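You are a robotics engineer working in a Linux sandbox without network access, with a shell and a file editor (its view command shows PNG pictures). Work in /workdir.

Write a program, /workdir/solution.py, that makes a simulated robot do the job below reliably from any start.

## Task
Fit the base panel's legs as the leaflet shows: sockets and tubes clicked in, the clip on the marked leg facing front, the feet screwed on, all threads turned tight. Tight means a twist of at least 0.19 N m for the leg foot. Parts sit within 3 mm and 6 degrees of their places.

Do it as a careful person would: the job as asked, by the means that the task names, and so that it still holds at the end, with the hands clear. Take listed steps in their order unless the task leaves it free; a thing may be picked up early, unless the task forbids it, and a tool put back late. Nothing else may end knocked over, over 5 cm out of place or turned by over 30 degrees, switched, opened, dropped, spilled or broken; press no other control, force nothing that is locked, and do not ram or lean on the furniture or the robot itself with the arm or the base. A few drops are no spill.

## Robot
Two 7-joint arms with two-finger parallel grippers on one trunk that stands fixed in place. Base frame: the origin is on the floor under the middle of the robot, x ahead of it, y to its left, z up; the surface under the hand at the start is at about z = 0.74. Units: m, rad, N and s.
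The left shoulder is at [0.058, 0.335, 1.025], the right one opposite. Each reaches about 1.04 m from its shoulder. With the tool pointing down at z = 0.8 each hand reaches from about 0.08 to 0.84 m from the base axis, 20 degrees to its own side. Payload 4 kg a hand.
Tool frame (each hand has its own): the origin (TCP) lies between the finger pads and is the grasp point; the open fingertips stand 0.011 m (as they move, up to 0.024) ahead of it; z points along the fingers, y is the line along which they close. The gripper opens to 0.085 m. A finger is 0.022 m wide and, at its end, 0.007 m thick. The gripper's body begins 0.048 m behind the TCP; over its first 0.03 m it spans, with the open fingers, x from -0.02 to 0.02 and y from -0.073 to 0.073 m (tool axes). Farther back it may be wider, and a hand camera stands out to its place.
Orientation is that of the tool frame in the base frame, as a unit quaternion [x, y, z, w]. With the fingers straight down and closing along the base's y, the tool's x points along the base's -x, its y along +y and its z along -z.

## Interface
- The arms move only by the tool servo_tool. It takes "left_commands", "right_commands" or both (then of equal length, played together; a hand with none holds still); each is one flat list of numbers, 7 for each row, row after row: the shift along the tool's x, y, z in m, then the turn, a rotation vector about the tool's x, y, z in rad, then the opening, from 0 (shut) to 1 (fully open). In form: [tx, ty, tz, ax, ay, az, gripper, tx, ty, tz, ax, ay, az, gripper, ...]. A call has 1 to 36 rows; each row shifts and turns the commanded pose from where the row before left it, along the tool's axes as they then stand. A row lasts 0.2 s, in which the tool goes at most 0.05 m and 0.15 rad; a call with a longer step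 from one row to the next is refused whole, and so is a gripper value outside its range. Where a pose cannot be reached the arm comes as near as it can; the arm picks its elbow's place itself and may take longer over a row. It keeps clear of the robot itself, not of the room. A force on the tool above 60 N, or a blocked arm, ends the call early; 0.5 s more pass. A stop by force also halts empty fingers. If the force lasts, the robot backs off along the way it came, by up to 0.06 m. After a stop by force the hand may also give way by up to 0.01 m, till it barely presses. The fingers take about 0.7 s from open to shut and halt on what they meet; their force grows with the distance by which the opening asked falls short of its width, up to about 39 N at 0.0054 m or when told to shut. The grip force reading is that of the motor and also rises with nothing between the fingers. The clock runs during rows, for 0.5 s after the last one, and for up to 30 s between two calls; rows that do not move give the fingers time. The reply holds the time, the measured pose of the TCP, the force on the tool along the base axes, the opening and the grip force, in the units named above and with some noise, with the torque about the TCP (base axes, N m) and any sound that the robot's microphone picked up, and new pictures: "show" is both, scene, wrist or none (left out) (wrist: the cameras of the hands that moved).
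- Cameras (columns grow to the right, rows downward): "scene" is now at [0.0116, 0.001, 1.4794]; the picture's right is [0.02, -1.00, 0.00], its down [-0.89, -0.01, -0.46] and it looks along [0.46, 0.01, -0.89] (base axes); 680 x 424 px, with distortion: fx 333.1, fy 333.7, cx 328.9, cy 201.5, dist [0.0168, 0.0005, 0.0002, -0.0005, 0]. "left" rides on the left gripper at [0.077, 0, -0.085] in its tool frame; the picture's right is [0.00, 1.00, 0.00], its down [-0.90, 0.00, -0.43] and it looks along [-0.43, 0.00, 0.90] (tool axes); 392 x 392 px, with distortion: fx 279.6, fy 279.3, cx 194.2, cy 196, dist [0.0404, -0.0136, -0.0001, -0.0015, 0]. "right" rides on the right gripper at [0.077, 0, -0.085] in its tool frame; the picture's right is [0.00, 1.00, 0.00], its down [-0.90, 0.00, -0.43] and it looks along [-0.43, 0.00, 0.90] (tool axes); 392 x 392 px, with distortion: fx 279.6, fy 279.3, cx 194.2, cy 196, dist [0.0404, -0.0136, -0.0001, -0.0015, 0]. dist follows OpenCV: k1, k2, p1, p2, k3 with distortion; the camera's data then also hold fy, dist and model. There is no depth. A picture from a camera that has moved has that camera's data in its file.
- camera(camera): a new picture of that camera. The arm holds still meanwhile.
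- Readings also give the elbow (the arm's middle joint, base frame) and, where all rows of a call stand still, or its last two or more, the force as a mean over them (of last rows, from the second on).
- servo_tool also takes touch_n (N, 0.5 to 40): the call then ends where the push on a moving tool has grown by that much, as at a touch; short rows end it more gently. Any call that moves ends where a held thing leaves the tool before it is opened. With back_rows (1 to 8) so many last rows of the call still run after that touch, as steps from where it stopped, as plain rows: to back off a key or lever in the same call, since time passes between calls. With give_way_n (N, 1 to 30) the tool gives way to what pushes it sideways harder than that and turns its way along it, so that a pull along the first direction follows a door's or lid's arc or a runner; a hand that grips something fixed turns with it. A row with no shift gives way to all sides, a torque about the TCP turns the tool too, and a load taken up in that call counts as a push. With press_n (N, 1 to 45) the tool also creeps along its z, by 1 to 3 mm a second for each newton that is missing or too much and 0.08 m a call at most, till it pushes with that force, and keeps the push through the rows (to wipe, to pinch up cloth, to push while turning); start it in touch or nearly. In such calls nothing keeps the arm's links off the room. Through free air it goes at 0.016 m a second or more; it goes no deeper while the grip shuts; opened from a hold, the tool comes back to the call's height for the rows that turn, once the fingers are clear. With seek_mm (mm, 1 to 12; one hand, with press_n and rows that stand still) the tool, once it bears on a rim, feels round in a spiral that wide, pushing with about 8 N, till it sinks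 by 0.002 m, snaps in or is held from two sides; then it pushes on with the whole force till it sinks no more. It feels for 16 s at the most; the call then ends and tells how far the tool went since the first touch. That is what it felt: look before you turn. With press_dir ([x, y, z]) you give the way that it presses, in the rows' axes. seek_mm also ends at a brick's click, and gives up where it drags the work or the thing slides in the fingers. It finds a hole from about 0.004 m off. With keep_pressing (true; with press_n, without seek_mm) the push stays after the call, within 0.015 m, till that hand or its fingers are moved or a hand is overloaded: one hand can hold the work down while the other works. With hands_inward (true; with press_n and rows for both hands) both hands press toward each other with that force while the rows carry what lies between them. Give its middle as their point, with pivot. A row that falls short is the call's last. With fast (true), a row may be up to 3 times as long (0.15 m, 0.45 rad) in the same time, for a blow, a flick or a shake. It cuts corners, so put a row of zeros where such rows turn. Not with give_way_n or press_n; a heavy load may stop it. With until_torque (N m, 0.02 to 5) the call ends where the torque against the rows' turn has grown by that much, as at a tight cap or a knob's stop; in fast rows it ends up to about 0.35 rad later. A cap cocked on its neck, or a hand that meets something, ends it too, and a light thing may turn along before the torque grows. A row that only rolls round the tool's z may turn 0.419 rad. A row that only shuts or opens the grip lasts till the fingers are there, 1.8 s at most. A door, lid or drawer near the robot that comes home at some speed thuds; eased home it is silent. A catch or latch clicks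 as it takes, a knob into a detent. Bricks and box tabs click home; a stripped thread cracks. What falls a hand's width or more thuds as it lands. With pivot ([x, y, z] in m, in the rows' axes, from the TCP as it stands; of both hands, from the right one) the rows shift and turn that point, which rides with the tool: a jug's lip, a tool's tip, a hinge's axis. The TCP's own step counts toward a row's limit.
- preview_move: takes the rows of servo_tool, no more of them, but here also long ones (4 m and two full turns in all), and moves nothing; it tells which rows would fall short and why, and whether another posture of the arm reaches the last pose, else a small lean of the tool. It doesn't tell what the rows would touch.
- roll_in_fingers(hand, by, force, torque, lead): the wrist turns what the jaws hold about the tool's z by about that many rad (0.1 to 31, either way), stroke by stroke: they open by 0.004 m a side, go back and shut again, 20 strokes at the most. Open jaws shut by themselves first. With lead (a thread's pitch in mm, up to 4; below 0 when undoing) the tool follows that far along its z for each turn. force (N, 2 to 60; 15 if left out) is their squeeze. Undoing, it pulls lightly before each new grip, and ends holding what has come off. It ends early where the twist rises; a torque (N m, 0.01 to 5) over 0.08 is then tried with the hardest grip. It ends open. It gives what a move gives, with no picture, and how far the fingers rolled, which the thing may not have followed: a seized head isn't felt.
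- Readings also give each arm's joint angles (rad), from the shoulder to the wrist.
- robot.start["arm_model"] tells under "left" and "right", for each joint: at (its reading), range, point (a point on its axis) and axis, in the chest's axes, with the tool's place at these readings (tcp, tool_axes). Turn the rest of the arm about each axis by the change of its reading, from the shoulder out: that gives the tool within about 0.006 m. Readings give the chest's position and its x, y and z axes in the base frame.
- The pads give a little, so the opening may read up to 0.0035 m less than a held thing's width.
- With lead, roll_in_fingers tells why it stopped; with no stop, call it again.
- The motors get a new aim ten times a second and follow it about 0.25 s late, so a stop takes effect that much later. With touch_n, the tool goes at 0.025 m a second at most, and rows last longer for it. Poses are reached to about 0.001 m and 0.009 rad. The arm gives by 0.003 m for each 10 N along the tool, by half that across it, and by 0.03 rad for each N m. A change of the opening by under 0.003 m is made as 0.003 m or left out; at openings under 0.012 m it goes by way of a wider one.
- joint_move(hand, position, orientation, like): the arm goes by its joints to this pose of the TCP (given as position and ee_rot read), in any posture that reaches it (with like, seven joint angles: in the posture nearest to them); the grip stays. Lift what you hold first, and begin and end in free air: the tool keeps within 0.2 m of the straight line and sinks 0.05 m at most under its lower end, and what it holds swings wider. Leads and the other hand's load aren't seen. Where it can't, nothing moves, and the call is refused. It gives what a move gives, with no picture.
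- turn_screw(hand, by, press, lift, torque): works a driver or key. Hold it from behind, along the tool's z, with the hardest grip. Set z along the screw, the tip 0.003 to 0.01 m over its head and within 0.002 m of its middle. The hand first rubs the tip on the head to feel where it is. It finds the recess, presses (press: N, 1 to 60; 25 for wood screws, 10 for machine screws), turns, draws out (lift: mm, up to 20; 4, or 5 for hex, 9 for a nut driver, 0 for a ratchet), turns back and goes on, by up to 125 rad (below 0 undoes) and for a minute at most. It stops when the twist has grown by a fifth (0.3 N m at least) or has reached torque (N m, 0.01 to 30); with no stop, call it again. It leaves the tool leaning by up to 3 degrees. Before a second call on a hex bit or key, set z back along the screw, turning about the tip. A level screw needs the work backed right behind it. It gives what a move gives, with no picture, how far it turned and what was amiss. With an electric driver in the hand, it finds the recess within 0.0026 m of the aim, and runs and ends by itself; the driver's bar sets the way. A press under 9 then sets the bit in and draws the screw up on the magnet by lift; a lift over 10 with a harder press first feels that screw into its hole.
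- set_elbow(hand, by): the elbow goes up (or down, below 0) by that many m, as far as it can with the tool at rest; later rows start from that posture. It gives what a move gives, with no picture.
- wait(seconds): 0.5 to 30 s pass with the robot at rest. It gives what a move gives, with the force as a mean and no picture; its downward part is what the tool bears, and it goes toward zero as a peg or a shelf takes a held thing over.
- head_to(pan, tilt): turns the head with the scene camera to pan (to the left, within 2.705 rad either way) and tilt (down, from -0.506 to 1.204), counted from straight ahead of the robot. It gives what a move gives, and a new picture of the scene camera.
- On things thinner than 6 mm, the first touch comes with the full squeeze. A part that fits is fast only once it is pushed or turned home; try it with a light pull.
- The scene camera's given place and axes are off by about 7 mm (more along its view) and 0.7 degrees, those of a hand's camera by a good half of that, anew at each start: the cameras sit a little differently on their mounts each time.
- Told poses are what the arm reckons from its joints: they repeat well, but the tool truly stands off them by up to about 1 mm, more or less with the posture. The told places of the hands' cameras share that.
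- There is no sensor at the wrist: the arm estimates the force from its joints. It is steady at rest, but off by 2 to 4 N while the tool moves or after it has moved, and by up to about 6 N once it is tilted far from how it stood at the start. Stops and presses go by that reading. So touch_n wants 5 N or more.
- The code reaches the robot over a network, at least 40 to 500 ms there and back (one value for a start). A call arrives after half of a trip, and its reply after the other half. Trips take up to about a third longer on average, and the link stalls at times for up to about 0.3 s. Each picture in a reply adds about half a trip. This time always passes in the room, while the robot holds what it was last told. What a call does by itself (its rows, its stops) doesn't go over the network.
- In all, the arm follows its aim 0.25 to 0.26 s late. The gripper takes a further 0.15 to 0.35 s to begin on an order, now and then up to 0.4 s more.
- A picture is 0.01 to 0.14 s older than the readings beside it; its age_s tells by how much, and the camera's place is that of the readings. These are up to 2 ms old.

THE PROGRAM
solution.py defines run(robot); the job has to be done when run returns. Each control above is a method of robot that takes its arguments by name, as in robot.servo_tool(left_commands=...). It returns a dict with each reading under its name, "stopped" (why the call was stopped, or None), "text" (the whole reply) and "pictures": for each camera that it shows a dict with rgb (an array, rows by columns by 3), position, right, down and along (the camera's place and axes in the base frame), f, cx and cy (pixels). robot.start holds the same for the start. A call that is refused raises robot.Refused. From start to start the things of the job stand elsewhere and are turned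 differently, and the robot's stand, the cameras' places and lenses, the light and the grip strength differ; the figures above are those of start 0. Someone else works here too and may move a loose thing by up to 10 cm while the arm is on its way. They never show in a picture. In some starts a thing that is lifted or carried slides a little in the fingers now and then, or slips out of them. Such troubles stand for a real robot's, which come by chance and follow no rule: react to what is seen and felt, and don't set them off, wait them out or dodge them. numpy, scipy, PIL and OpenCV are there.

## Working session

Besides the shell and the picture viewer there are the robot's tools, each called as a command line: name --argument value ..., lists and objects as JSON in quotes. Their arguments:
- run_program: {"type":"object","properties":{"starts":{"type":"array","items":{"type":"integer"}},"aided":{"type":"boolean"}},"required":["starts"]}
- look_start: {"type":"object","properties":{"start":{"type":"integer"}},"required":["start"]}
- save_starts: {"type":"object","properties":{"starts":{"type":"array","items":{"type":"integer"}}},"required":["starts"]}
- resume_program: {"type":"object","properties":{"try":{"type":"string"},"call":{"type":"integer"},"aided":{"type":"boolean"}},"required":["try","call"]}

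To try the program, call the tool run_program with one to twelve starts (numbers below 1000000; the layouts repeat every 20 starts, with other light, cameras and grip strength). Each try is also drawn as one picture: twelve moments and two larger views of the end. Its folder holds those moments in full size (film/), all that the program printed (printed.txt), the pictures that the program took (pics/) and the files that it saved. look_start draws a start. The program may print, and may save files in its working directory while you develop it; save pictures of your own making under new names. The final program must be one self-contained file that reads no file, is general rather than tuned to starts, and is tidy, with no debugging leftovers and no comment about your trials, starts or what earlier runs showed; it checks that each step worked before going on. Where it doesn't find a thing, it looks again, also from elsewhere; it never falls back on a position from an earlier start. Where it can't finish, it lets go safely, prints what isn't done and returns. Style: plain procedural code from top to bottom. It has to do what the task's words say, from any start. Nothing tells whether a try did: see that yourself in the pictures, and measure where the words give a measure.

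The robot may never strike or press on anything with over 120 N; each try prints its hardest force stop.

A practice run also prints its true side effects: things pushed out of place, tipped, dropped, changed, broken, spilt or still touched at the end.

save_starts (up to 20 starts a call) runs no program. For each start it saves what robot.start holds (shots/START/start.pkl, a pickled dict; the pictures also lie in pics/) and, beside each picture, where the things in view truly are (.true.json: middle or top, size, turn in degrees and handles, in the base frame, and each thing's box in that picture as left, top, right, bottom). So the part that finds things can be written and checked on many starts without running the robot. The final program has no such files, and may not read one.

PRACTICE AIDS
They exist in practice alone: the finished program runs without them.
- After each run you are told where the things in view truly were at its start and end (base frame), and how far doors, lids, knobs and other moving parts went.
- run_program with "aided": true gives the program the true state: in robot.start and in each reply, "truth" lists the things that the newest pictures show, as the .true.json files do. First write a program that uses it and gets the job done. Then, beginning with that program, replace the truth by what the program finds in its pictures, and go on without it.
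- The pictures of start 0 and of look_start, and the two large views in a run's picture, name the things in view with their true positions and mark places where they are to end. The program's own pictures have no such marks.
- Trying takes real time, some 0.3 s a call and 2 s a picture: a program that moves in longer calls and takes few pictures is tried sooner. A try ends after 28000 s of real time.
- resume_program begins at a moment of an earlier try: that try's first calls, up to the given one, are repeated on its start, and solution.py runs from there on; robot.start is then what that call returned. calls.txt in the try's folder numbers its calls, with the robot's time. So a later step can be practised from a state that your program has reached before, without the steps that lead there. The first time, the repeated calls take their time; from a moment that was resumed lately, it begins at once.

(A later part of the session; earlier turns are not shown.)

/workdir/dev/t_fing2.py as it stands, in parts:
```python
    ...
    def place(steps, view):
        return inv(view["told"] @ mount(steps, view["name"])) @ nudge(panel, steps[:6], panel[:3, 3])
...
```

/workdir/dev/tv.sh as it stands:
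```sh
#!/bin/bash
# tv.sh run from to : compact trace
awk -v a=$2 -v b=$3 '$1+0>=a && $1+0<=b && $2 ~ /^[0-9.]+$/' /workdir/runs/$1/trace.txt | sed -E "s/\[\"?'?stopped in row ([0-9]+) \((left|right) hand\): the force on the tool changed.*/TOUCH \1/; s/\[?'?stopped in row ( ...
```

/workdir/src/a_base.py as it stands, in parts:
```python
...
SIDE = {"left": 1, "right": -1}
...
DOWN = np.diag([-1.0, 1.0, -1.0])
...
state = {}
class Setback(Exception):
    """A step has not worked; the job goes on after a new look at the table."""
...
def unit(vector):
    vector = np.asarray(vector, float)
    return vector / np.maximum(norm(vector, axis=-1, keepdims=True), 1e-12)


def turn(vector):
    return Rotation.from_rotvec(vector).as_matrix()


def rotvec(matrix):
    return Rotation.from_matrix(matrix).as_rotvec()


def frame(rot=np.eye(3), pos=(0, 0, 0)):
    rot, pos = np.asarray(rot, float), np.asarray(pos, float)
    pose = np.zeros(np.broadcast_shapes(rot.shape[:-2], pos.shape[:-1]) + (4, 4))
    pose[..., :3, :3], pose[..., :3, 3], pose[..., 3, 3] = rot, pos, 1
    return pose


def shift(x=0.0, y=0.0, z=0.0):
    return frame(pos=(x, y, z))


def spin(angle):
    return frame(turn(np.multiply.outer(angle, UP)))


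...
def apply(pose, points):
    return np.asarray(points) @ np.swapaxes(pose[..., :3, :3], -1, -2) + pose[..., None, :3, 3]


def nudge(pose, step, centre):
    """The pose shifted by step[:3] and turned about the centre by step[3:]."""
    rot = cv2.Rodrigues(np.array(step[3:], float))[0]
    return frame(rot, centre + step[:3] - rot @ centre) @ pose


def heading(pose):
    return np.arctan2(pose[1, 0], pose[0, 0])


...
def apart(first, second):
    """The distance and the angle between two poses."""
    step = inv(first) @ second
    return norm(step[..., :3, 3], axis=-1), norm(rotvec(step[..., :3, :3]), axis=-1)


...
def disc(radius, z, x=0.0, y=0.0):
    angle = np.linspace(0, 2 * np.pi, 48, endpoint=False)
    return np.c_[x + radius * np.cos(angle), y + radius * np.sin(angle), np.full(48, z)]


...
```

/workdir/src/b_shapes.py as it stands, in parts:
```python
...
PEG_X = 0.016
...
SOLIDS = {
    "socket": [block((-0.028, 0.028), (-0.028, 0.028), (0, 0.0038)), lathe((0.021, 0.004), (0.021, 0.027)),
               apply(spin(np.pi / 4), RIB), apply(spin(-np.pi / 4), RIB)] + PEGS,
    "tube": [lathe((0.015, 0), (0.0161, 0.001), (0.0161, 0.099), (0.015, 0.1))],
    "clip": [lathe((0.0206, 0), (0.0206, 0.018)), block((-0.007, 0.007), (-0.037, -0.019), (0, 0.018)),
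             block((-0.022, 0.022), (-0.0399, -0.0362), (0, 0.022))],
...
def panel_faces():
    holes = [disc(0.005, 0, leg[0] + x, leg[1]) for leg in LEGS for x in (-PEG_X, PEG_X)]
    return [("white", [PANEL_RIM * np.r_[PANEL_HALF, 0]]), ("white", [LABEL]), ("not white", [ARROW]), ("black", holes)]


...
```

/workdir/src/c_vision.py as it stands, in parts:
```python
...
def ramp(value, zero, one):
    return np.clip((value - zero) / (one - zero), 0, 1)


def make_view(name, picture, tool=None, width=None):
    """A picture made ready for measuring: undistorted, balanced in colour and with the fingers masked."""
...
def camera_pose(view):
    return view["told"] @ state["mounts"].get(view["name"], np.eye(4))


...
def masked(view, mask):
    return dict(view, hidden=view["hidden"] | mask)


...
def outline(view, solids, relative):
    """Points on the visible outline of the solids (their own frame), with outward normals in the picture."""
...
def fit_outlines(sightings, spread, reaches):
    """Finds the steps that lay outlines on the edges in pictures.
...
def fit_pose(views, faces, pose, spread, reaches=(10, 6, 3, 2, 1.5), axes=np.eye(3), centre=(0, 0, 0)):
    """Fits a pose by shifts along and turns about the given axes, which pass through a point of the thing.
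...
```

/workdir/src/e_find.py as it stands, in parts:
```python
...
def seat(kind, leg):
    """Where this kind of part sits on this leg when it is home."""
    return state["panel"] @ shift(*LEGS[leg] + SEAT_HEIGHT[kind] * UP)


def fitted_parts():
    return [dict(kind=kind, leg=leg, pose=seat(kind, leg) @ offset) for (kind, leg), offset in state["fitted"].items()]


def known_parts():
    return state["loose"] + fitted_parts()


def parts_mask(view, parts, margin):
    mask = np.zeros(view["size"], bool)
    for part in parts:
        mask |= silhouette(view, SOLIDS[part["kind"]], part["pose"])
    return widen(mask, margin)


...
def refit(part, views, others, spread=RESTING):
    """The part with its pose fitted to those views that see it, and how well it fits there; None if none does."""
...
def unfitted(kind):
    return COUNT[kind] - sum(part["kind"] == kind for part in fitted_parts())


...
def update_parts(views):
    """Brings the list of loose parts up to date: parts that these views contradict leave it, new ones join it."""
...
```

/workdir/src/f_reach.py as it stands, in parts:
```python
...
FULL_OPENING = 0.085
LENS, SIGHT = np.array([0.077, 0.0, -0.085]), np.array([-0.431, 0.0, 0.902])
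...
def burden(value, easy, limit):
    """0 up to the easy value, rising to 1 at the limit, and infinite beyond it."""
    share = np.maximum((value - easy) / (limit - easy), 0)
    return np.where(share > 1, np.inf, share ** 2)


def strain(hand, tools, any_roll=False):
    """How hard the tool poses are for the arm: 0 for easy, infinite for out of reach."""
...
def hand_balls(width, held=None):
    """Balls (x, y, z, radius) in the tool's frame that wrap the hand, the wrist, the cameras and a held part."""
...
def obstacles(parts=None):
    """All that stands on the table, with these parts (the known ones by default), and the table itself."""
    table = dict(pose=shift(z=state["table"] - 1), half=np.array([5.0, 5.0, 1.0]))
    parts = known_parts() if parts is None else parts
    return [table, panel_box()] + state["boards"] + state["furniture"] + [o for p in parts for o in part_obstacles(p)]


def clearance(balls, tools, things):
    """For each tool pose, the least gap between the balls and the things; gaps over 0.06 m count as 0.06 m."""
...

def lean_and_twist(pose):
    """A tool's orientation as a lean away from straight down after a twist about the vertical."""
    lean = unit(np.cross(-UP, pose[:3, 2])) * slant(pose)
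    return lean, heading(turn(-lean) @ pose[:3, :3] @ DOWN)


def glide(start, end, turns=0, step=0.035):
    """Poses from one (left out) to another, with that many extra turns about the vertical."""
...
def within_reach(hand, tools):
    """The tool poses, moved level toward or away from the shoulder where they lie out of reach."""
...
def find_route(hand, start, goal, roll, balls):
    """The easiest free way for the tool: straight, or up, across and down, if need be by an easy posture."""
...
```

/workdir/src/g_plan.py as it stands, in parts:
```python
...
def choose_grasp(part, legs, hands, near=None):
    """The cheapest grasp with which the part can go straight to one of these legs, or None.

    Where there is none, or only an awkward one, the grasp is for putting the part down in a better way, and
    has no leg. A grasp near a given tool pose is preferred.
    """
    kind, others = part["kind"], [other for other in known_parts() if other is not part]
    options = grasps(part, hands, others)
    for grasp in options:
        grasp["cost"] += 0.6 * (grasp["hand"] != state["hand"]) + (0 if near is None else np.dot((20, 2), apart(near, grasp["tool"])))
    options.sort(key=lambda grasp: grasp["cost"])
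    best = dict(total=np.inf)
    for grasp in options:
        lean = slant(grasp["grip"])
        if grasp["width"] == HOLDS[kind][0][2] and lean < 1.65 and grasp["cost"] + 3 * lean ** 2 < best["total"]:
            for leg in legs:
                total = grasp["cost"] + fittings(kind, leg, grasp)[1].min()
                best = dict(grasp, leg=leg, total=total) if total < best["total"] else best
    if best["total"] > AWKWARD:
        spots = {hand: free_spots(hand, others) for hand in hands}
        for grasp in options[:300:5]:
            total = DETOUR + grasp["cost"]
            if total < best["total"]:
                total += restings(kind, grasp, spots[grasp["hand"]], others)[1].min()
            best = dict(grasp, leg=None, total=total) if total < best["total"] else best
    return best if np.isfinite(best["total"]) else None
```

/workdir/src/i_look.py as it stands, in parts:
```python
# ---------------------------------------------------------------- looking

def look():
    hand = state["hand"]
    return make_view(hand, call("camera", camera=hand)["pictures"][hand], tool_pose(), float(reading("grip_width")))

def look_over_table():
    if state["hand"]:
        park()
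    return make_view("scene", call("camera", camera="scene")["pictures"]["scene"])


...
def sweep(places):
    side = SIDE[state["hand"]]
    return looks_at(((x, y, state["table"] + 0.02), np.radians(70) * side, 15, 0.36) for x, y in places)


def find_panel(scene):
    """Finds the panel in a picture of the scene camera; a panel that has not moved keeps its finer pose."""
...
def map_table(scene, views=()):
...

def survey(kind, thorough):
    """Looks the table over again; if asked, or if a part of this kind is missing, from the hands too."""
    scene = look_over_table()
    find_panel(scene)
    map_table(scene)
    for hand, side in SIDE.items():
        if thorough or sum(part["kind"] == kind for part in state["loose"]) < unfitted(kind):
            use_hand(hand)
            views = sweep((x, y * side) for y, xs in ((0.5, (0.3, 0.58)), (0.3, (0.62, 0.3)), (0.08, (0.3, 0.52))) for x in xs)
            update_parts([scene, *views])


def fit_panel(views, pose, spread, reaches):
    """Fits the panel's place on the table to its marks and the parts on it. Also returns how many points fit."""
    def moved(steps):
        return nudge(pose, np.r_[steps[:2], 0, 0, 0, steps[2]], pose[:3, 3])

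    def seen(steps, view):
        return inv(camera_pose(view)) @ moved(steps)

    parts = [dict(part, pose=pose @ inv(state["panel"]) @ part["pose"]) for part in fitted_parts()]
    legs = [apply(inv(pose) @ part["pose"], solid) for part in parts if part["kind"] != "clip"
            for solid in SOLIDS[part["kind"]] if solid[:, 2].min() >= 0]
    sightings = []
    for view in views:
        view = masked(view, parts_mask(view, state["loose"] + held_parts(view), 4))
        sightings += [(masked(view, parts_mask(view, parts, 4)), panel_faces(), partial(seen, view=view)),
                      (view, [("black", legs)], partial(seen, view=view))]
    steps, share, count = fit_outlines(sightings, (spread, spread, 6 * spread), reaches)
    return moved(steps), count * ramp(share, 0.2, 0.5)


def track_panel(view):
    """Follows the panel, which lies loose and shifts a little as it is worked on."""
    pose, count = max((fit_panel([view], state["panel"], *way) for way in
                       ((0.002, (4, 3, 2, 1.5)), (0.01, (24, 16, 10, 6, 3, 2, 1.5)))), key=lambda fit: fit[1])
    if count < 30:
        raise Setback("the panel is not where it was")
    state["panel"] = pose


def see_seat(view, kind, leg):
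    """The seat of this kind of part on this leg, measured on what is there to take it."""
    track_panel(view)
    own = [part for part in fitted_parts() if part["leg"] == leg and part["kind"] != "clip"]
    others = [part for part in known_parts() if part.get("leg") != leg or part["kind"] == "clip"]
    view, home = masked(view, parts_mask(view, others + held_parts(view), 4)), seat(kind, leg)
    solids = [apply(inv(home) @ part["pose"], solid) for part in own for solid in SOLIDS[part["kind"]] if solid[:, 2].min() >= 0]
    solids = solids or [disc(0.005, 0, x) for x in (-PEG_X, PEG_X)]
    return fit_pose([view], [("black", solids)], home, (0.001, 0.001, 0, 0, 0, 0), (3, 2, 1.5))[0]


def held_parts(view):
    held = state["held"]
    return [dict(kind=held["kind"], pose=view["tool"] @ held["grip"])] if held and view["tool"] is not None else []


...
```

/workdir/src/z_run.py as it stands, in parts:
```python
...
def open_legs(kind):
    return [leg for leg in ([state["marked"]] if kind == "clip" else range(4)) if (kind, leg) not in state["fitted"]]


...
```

```bash
cd /workdir; grep -l roll_in_fingers runs/*/calls.txt; grep -h -i "roll" runs/00[2-8]*/printed.txt | cut -c1-400 | head -12; echo; dev/tv.sh 013_start0 20 130 200 | head -70
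```

```text
runs/007_start0/calls.txt
runs/008_start0/calls.txt
roll t 177.3 [0.2836 0.1988 0.8991] rv [ 0.38  0.38 89.92] F [0.4, -1.7, -0.4] M [0.34, 0.2, -0.05] w 0.0707 0.0 ['fingers rolled: 6.283', 'strokes: 3']
roll t 209.5 [0.284  0.2    0.8969] rv [ 0.76  0.38 89.67] F [0.1, -1.1, 0.2] M [0.06, 0.05, 0.02] w 0.0707 0.0 ['fingers rolled: 6.283', 'strokes: 3']
roll t 241.7 [0.2842 0.1983 0.8949] rv [ 0.25 -0.51 90.16] F [0.1, -0.4, 0.4] M [0.1, 0.06, -0.07] w 0.0707 0.1 ['fingers rolled: 6.283', 'strokes: 3']
roll t 282.3 [0.2825 0.1993 0.8875] rv [ -0.15   0.   143.28] F [0.2, 0.1, -0.3] M [-0.05, 0.12, -0.2] w 0.0707 0.0 ['fingers rolled: 5.969', 'strokes: 4', 'stopped: the twist at the wrist rose to the torque asked for']
roll t 294.1 [0.2834 0.2    0.8883] rv [ -0.15  -0.3  139.5 ] F [0.0, 0.0, -1.0] M [-0.05, 0.08, -0.06] w 0.0707 0.1 ['fingers rolled: 0.035', 'strokes: 2', 'stopped: the twist at the wrist rose to the torque asked for']
{'stopped': 'the twist at the wrist rose to the torque asked for', 'time': 294.1, 'left_position': [0.2838, 0.2931, 0.9286], 'left_ee_rot': [0.627, 0.627, -0.327, 0.326], 'left_ft_force': [-3.4, -0.6, -3.4], 'left_mean force': [-3.45, -0.49, -3.34], 'left_moment': [-0.34, -0.29, 0.19], 'left_grip_width': 0.0851, 'left_grip_force': 0.0, 'left_joint angles': [-0.654, 0.48, 0.155, 2.283, -0.693, 1.29

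 25 57.4 off look_at/go 16 [0.7 -2.3 -1.1] [-0.002 -0.002 -0.003] q0 [-0.611 0.611 -0.684 1.285 0.197 1.435 1.892] q [-0.068 0.291 -0.761 1.625 -0.016 1.138 0.918] model [0.51 0.03 1.13 0.86] [0.395 0
 32 71.1 calibrate 9 0.68 [0.3831 0.0709 0.7581]
 32 71.1 ===== socket loose ssssttttcffff cpu 10
 32 71.1 take left [0.378 0.4338 0.7627] tilt 0 leg 0 cost 0.1
 34 80.3 locate 1 merit 0.93 err [-0.8 -0.5 1.3] tilt 0.2/0 yaw -0.1 n 13
 36 84.8 locate 2 merit 0.95 err [-0.8 -0.5 1.] tilt 0.4/0 yaw -0.1 n 13
 40 90.8 close_on/slide {touch_n: 8} p [0.3789 0.4331 0.7816] F [-0.8 0.6 0.3] M [-0.18 0.01 0.05] w 0.0562 j7 0.288
 41 92.5 grip slant 0 lean 0 w 0.0422 f 38.9 [0.6692 -0.5254 0.376]
 43 94.7 see_grip d [0. 0.4 0.6] [-0.1 0.2 -0.1] err [-0. -0.3 -0.9] tilt 0.5/0 yaw -0.0
 43 94.7 set_in 0 180
 45 98.1 see_grip d [-0.4 -0.1 -0.4] [0. -0. 0.] err [-0.2 0.7 -0.6] tilt 0.1/0 yaw -0.2
 45 98.1 panel d [0. 0.3] -0.0 err [-0.9 -0.8] 0.0
 45 98.1 seat 0 [0.4 0.3] [0.4638 0.2124 0.7581]
 48 103.8 set_in/slide {touch_n: 7} p [0.4652 0.2128 0.7891] F [-0.6 0.6 0.6] M [-0.11 -0.02 -0.07] w 0.0422 j7 -0.693 TOUCH 7
 48 103.8 set_in -> True h 2.0
 48 103.8 click_home
 49 106.4 click_home/press {press_n: 30} p [0.4655 0.2129 0.7851] F [-10.3 2.2 29.5] M [0.19 -0.17 -0.04] w 0.0422 j7 -0.698 [heard: snap]
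 50 109.0 click_home/press {press_n: 3} p [0.4656 0.213 0.7851] F [-3.6 -0.5 2.4] M [0.16 -0.39 -0.04] w 0.0422 j7 -0.696
 53 111.8 panel d [-0.2 0.5] -0.1 err [-1.1 -0.3] -0.1
 53 111.8 ===== socket loose sssttttcffff cpu 12
 53 111.8 take left [0.3421 0.3564 0.7643] tilt 0 leg 3 cost 0.1
 55 116.0 locate 1 merit 0.96 err [-0.4 -0.2 1.1] tilt 0.2/0 yaw -0.1 n 12
 57 120.4 locate 2 merit 0.97 err [-0.5 -0.4 0.8] tilt 0.1/0 yaw -0.1 n 12
 61 126.8 close_on/slide {touch_n: 8} p [0.3426 0.3573 0.7808] F [0. -0.4 0.8] M [0.04 -0.04 -0.08] w 0.0562 j7 0.017
 62 128.6 grip slant 0 lean 0 w 0.0422 f 39.2 [0.0841 0.8257 -0.3073]
 64 130.8 see_grip d [-0.7 -0.4 -0.1] [0. 0.4 0.] err [-0. 0.4 -0.9] tilt 0.3/0 yaw -0.1
 64 130.8 set_in 1 180
 66 135.4 see_grip d [0.2 -0.2 0.1] [-0. -0. 0.] err [-0.1 0.8 -0.7] tilt 0.2/0 yaw -0.1
 66 135.4 panel d [0.9 -0.] 0.0 err [-0.1 -0.3] -0.0
 66 135.4 seat 1 [0.5 0.] [0.4834 -0.0568 0.7581]
 69 140.5 set_in/slide {touch_n: 7} p [0.4837 -0.0567 0.7968] F [-0.6 -1.4 1.5] M [-0.02 -0.03 0.12] w 0.0422 j7 -1.045 TOUCH 4
 70 142.3 set_in/press {press_n: 12} p [0.4837 -0.0567 0.7967] F [-3.3 1.6 11.5] M [0.04 0.06 0.1] w 0.0422 j7 -1.045
 71 150.9 set_in/press {press_n: 12, seek_mm: 3} p [0.4907 -0.0515 0.7966] F [-8.8 7.2 9.6] M [-0.38 -0.52 -0.04] w 0.0422 j7 -1.028 [the left tool went since the first touch: [0.0071, 0.0052, -0.0001
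 72 152.3 off rise/slide 4 [1.7 2.5 4.4] [0.002 -0.002 -0.006] q0 [0.548 0.916 -0.339 1.311 0.323 0.977 -1.028] q [0.548 0.894 -0.344 1.285 0.311 1.025 -1.018] model [0.59 0.34 1.04 -1.04] [0.491 -0.0
 72 152.3 set_in -> False h 30.6
 72 152.3 set_in 1 180
 74 154.8 see_grip d [-1.1 -0.4 8.5] [0.1 -1.2 0.5] err [-0.9 -0.1 -0.9] tilt 1.4/2 yaw -0.1
 74 154.8 panel d [4.1 3.6] 1.0 err [-0. 0.3] -0.0
 74 154.8 seat 1 [0.6 -0.1] [0.4899 -0.0514 0.7581]
 77 160.6 set_in/slide {touch_n: 7} p [0.4908 -0.0514 0.797] F [-2.8 -1.2 1.2] M [0.15 -0.36 -0.05] w 0.0422 j7 -1.054 TOUCH 8
 77 160.6 set_in -> True h 2.2
 77 160.6 click_home
 78 163.2 click_home/press {press_n: 30} p [0.491 -0.051 0.7918] F [-9.7 6.8 26.5] M [0.2 -0.22 -0.05] w 0.0422 j7 -1.058 [heard: snap]
 79 165.8 click_home/press {press_n: 3} p [0.491 -0.051 0.7918] F [-3.7 0.5 3.1] M [0.01 -0.45 -0.03] w 0.0422 j7 -1.054
 82 169.1 panel d [0.1 -0.4] 0.1 err [0.1 -0.] 0.1
 82 169.1 ===== socket loose ssttttcffff cpu 14
 82 169.1 take left [0.3013 0.47 0.7635] tilt 0 leg 3 cost 0.2
 84 174.9 locate 1 merit 0.97 err [0.4 -0.5 1.1] tilt 0.1/0 yaw -0.0 n 11
 86 179.2 locate 2 merit 0.97 err [0.3 -0.4 1.] tilt 0.3/0 yaw -0.1 n 11
 90 185.4 close_on/slide {touch_n: 8} p [0.3026 0.4692 0.7817] F [-1.9 1. 0.9] M [-0.15 -0.19 0.02] w 0.0562 j7 0.414
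 91 187.3 grip slant 6 lean 6 w 0.0422 f 38.8 [0.3041 -0.1335 0.2288]
 93 189.6 see_grip d [-0.6 0.1 0.2] [-0. -0.4 0.1] err [-0.5 0.5 -0.4] tilt 0.1/0 yaw -0.1
 93 189.6 set_in 3 0
 95 195.8 see_grip d [0.2 -0.3 0.1] [0.1 0.1 -0.1] err [-0.5 0.1 -0.9] tilt 0.2/0 yaw 0.4
 95 195.8 panel d [0.6 -0.1] -0.0 err [0.7 -0.1] 0.1
 95 195.8 seat 3 [-0.3 -0.2] [0.3107 -0.0678 0.7581]
 98 201.6 set_in/slide {touch_n: 7} p [0.3097 -0.0678 0.7886] F [-0.6 1.8 1.6] M [-0.47 -0.18 -0.07] w 0.0422 j7 1.182 TOUCH 7
 98 201.6 set_in -> True h 1.7
 98 201.6 click_home
 99 204.2 click_home/press {press_n: 30} p [0.3094 -0.0674 0.7862] F [-3.7 6.8 29.3] M [0.08 -0.15 -0.06] w 0.0422 j7 1.169 [heard: snap]
 100 206.8 click_home/press {press_n: 3} p [0.3095 -0.0674 0.7863] F [-0.9 -0.5 3.5] M [-0.06 -0.27 -0.11] w 0.0422 j7 1.176
 103 209.6 panel d [-0.5 0.1] 0.0 err [0.2 -0.] 0.1
 103 209.6 ===== socket loose sttttcffff cpu 15
 103 209.6 take left [0.2649 0.3923 0.7637] tilt 0 leg 2 cost 0.8
 105 218.2 locate 1 merit 0.98 err [-0.6 -0.4 0.9] tilt 0.3/0 yaw -0.1 n 10
 107 222.6 locate 2 merit 0.98 err [-0.6 -0.5 0.7] tilt 0.3/0 yaw -0.1 n 10
 111 229.2 close_on/slide {touch_n: 8} p [0.2678 0.3915 0.7813] F [-2.6 0. 0.5] M [0.11 -0.4 0.] w 0.0562 j7 0.084
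 112 231.0 grip slant 12 lean 12 w 0.0422 f 38.5 [0.724 -0.1295 0.4757]
 114 233.2 see_grip d [-0.5 -0. 0.1] [-0. -0.7 0.1] err [-0.5 -0.4 -0.9] tilt 0.4/0 yaw -0.2
 114 233.2 set_in 2 180
```

```bash
cd /workdir; cat runs/*/trace.txt runs/*/printed.txt 2>/dev/null | grep -o -E "(stopped in row|stopped after|fell short|heard:)[^]]*" | sed -E 's/[0-9.-]+/N/g; s/(left|right) hand/H/' | cut -c1-330 | sort | uniq -c | sort -rn | head -14; grep -h -E "set_in ->" runs/01[1-3]*/trace.txt | awk '{printf "%s/%s ", $5, $7}'
```

```text
     35 stopped in row N (H): the force on the tool changed by as much as was asked; the commanded pose now lies on the row's line, as far along as the tool got"
     23 heard: snap'
     16 stopped in row N (H): the torque grew by the amount asked; the commanded pose is now the measured one'
      6 stopped in row N (H): the force on the tool changed by as much as was asked; the commanded pose now lies on the row's line, as far along as the tool got
      2 stopped in row N (H): the held thing left the tool; the commanded pose is now the measured one'
      2 heard: thud', 'stopped in row N (H): the held thing left the tool; the commanded pose is now the measured one'
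      1 stopped in row N (H): the torque grew by the amount asked; the commanded pose is now the measured one
      1 stopped in row N (H): the force on the tool passed its limit at N N (the readings are from after the stop); the commanded pose is now the measured one'
      1 stopped in row N ( foot [N, N, N
True/2.1 False/31.6 True/1.9 True/1.8 True/1.1 True/0.8 True/2.0 False/30.6 True/2.2 True/1.7 True/1.8 True/3.3 True/3.0 True/4.4 True/2.2 True/15.3 True/17.2 True/17.3 True/1.4 True/1.9 True/1.8 True/1.9 True/4.4 True/4.7 True/2.2 True/4.4 True/14.5 True/15.8 
```

```bash
cd /workdir; cp -r src src_bak1; cat > src/h_move.py <<'EOF'
# ---------------------------------------------------------------- moving; one hand works while the other is parked

# Places high over the table for the left hand: x, y, the twist in degrees, and the arm's posture there.
READY = (0.42, 0.32, 70, [-0.39, 0.66, -1.0, 1.43, 0.56, 1.35, 1.3])
PARKED = (0.27, 0.62, 120, [-1.3, 0.1, -0.4, 1.75, 0.0, 1.3, 1.7])
SAFE_HEIGHT = 1.08


def call(control, **arguments):
    robot = state["robot"]
    try:
        reply = getattr(robot, control)(**arguments)
    except robot.Refused as refusal:
        raise Setback(f"{control} was refused ({refusal})") from None
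    state["reading"].update(reply)
    state["clicked"] |= "heard: snap" in reply["text"]
    held = state["held"]
    if held and ("left the tool" in (reply.get("stopped") or "")
                 or state["reading"][held["hand"] + "_grip_width"] < held["width"] - 0.015):
        state.update(held=None, aim=tool_pose() if state["hand"] else None)
        raise Setback(f"the {held['kind']} has slipped out of the fingers")
    return reply


def reading(name):
    return np.asarray(state["reading"][f"{state['hand']}_{name}"])


def tool_pose():
    return frame(Rotation.from_quat(reading("ee_rot")).as_matrix(), reading("position"))


def balls_now():
    return hand_balls(state["held"]["width"] if state["held"] else state["opening"], state["held"])


def aim_after(asked, stopped):
    """The pose that the next rows start from. Friction leaves the measured orientation off it by a little."""
    tool = tool_pose()
    lag = rotvec(asked[:3, :3].T @ tool[:3, :3])
    reset = norm(lag) > 0.02 or "measured one" in (stopped or "")
    return frame(asked[:3, :3] @ turn(lag * (1 if reset else 0.15)), tool[:3, 3])


def play(poses, **options):
    """Leads the tool through the poses, a row each. Returns why it stopped early, or None."""
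    for first in range(0, len(poses), 36):
        chain = np.concatenate([[state["aim"]], poses[first:first + 36]])
        steps = inv(chain[:-1]) @ chain[1:]
        rows = np.c_[steps[:, :3, 3], rotvec(steps[:, :3, :3]), np.full(len(steps), state["opening"] / FULL_OPENING)]
        stopped = call("servo_tool", **{state["hand"] + "_commands": rows.ravel().tolist()}, **options)["stopped"]
        state["aim"] = aim_after(chain[-1], stopped)
        if stopped:
            return stopped
    return None


def set_grip(width):
    state["opening"] = min(width, FULL_OPENING)
    play([state["aim"]])


def slide(goal, step=0.025, **options):
    """Moves the tool straight to the goal and lets it come to rest. Returns why it stopped early, or None."""
    return play(np.concatenate([glide(state["aim"], goal, step=step), [goal]]), **options)


def rise(height, step=0.025):
    slide(within_reach(state["hand"], np.array([shift(z=height) @ state["aim"]]))[0], step)


def go(goal):
    """Takes the tool to the goal through free air."""
    for _ in range(3):
        route = find_route(state["hand"], state["aim"], goal, reading("joint angles")[6], balls_now())
        if route is None:
            raise Setback("there is no free way for the hand")
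        legs = zip([state["aim"], *route], [*route, goal])
        if "force" in (play(np.concatenate([glide(start, end, step=0.048) for start, end in legs])) or ""):
            raise Setback("the hand has bumped into something")
        distance, angle = apart(goal, tool_pose())
        if distance < 0.006 and angle < 0.03:
            return
    raise Setback("the hand has fallen short of its goal")


def easiest(tools, costs, balls):
    """The cheapest of these tool poses among those that are in reach and in free air."""
    costs = costs + strain(state["hand"], tools) + burden(clearance(balls, tools, obstacles()), 0.03, 0.008)
    if not np.isfinite(costs.min()):
        raise Setback("the hand has no room there")
    return tools[costs.argmin()]


def station(place):
    (x, y, twist, _), side = place, SIDE[state["hand"]]
    return shift(x, y * side, SAFE_HEIGHT) @ spin(np.radians(twist) * side) @ frame(DOWN)


def swing_to(place):
    """Takes the arm to a station by its joints, which also sets its elbow right."""
    tool = station(place)
    call("joint_move", hand=state["hand"], position=tool[:3, 3].tolist(),
         orientation=Rotation.from_matrix(tool[:3, :3]).as_quat().tolist(), like=place[3])
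    state["aim"] = aim_after(tool, None)


def withdraw():
    """Takes the working hand up and away from the things on the table."""
    try:
        go(station(READY))
    except Setback:
        rise(max(SAFE_HEIGHT - state["aim"][2, 3], 0))


def park():
    """Takes the working hand, if there is one, out of the way to the robot's side."""
    if state["hand"]:
        withdraw()
        swing_to(PARKED)
        state["hand"] = None


def use_hand(hand):
    """Makes this the working hand; unless it holds a part, it opens as it moves."""
    if hand != state["hand"]:
        park()
        state["hand"] = hand
        swing_to(READY)
    elif reading("joint angles")[1] < 0:
        withdraw()
        swing_to(READY)
    if not state["held"]:
        state["opening"] = FULL_OPENING
EOF
python - <<'EOF'
import re
p='/workdir/src/f_reach.py'; s=open(p).read()
s=s.replace('''def lean_and_twist(pose):''','''def share_in_sight(tools, points, balls):
    """For each tool pose, the share of the points that its camera has in the picture and that no ball hides."""
    rays, centres = apply(inv(tools), points) - LENS, balls[:, :3] - LENS
    along = unit(rays) @ centres.T
    hidden = (along > 0.03) & (along < norm(rays, axis=-1)[..., None])
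    hidden &= (centres ** 2).sum(axis=1) - along ** 2 < balls[:, 3] ** 2
    return ((unit(rays) @ SIGHT > np.cos(0.56)) & ~hidden.any(axis=-1)).mean(axis=-1)


def lean_and_twist(pose):''')
open(p,'w').write(s)

p='/workdir/src/g_plan.py'; s=open(p).read()
s=s.replace('''    has no leg. A grasp near a given tool pose is preferred.
''','''    has no leg. A grasp near a given tool pose is preferred, and one near a grasp that has failed is avoided.
''')
s=s.replace('''        grasp["cost"] += 0.6 * (grasp["hand"] != state["hand"]) + (0 if near is None else np.dot((20, 2), apart(near, grasp["tool"])))
''','''        grasp["cost"] += 0.6 * (grasp["hand"] != state["hand"])
        grasp["cost"] += 0 if near is None else np.dot((20, 2), apart(near, grasp["tool"]))
        grasp["cost"] += 1.5 * sum(np.dot((30, 1.5), apart(failed, grasp["tool"])) < 1 for failed in state["failed"])
''')
open(p,'w').write(s)

p='/workdir/src/i_look.py'; s=open(p).read()
s=s.replace('''    if state["hand"]:
        park()
    return make_view("scene"''','''    park()
    return make_view("scene"''')
a=s.index('def survey(kind, thorough):'); b=s.index('def see_seat(')
s=s[:a]+'''def survey(kind, thorough):
    """Looks the table over again; if asked, or if a part of this kind is missing, from the hands too."""
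    scene = look_over_table()
    find_panel(scene)
    for leg in open_legs(kind) if kind != "socket" and not state["held"] else []:
        offset = standing([scene], kind, leg, shift(z=RESTS_AT[kind]))
        if offset is not None and state["pending"] is None:
            state["fitted"][kind, leg], state["pending"] = offset, (kind, leg)
    map_table(scene)
    for hand, side in SIDE.items():
        missing = sum(part["kind"] == kind for part in state["loose"]) < unfitted(kind)
        if (thorough or missing) and not state["held"]:
            use_hand(hand)
            update_parts([scene, *sweep((x, y * side) for x, y in SEARCH_PLACES)])


def fit_panel(views, pose, spread, reaches):
    """Fits the panel's place on the table to its marks and the parts on it.

    Also returns how many points of their outlines fit, and how many are in sight.
    """
    def moved(steps):
        return nudge(pose, np.r_[steps[:2], 0, 0, 0, steps[2]], pose[:3, 3])

    def seen(steps, view):
        return inv(camera_pose(view)) @ moved(steps)

    parts = [dict(part, pose=pose @ inv(state["panel"]) @ part["pose"]) for part in fitted_parts()]
    legs = black_solids(parts, pose)
    sightings = []
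    for view in views:
        view = masked(view, parts_mask(view, state["loose"] + held_parts(view), 4))
        sightings += [(masked(view, parts_mask(view, parts, 4)), panel_faces(), partial(seen, view=view)),
                      (view, [("black", legs)], partial(seen, view=view))]
    steps, share, count = fit_outlines(sightings, (spread, spread, 6 * spread), reaches)
    in_sight = sum(len(outline(view, solids, place(steps))[0]) for view, faces, place in sightings for _, solids in faces)
    return moved(steps), count * ramp(share, 0.2, 0.5), in_sight


def black_solids(parts, pose):
    """The solids of the black parts that show above the panel, in the frame of this pose."""
    return [apply(inv(pose) @ part["pose"], solid) for part in parts if part["kind"] != "clip"
            for solid in SOLIDS[part["kind"]] if solid[:, 2].min() >= 0]


def track_panel(view):
    """Follows the panel, which lies loose and shifts a little as it is worked on."""
    near = fit_panel([view], state["panel"], 0.002, (4, 3, 2, 1.5))
    far = fit_panel([view], state["panel"], 0.01, (24, 16, 10, 6, 3, 2, 1.5))
    pose, count, _ = far if far[1] > 1.1 * near[1] else near
    if count > 30:
        state["panel"] = pose
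    elif near[2] > 80:
        raise Setback("the panel is not where it was")


def standing(views, kind, leg, offset):
    """How the part stands over its seat on this leg, seen near the given offset; None if it isn't there."""
    home = seat(kind, leg)
    others = [part for part in known_parts() if part.get("leg") != leg or (part["kind"] == "clip") != (kind == "clip")]
    others = [part for part in others if part.get("leg") != leg or part["kind"] == "clip"]
    spread = (0.0004, 0.0004, 0.005, 0.005, 0.005, 0.1 if kind == "clip" else 0.01)
    part = refit(dict(kind=kind, pose=home @ offset), views, others, spread)
    if part is None or part["merit"] < 0.55:
        return None
    offset = inv(home) @ part["pose"]
    return shift(z=offset[2, 3]) @ spin(heading(offset) * (kind == "clip"))


'''+s[b:]
a=s.index('    own = [part for part in fitted_parts() if part["leg"] == leg and'); b=s.index('def held_parts')
s=s[:a]+'''    others = [part for part in known_parts() if part.get("leg") != leg or part["kind"] == "clip"]
    view, home = masked(view, parts_mask(view, others + held_parts(view), 4)), seat(kind, leg)
    solids = black_solids([part for part in fitted_parts() if part["leg"] == leg], home)
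    solids = solids or [disc(0.005, 0, x) for x in (-PEG_X, PEG_X)]
    return fit_pose([view], [("black", solids)], home, (0.001, 0.001, 0, 0, 0, 0), (3, 2, 1.5))[0]


'''+s[b:]
s=s.replace('''# ---------------------------------------------------------------- looking
''','''# ---------------------------------------------------------------- looking

SEARCH_PLACES = [(0.3, 0.5), (0.58, 0.5), (0.62, 0.3), (0.3, 0.3), (0.3, 0.08), (0.52, 0.08)]

''')
open(p,'w').write(s)
EOF
grep -n "RESTS_AT\|def unfitted" src/*.py
```

```text
src/e_find.py:221:def unfitted(kind):
src/i_look.py:97:        offset = standing([scene], kind, leg, shift(z=RESTS_AT[kind]))
```

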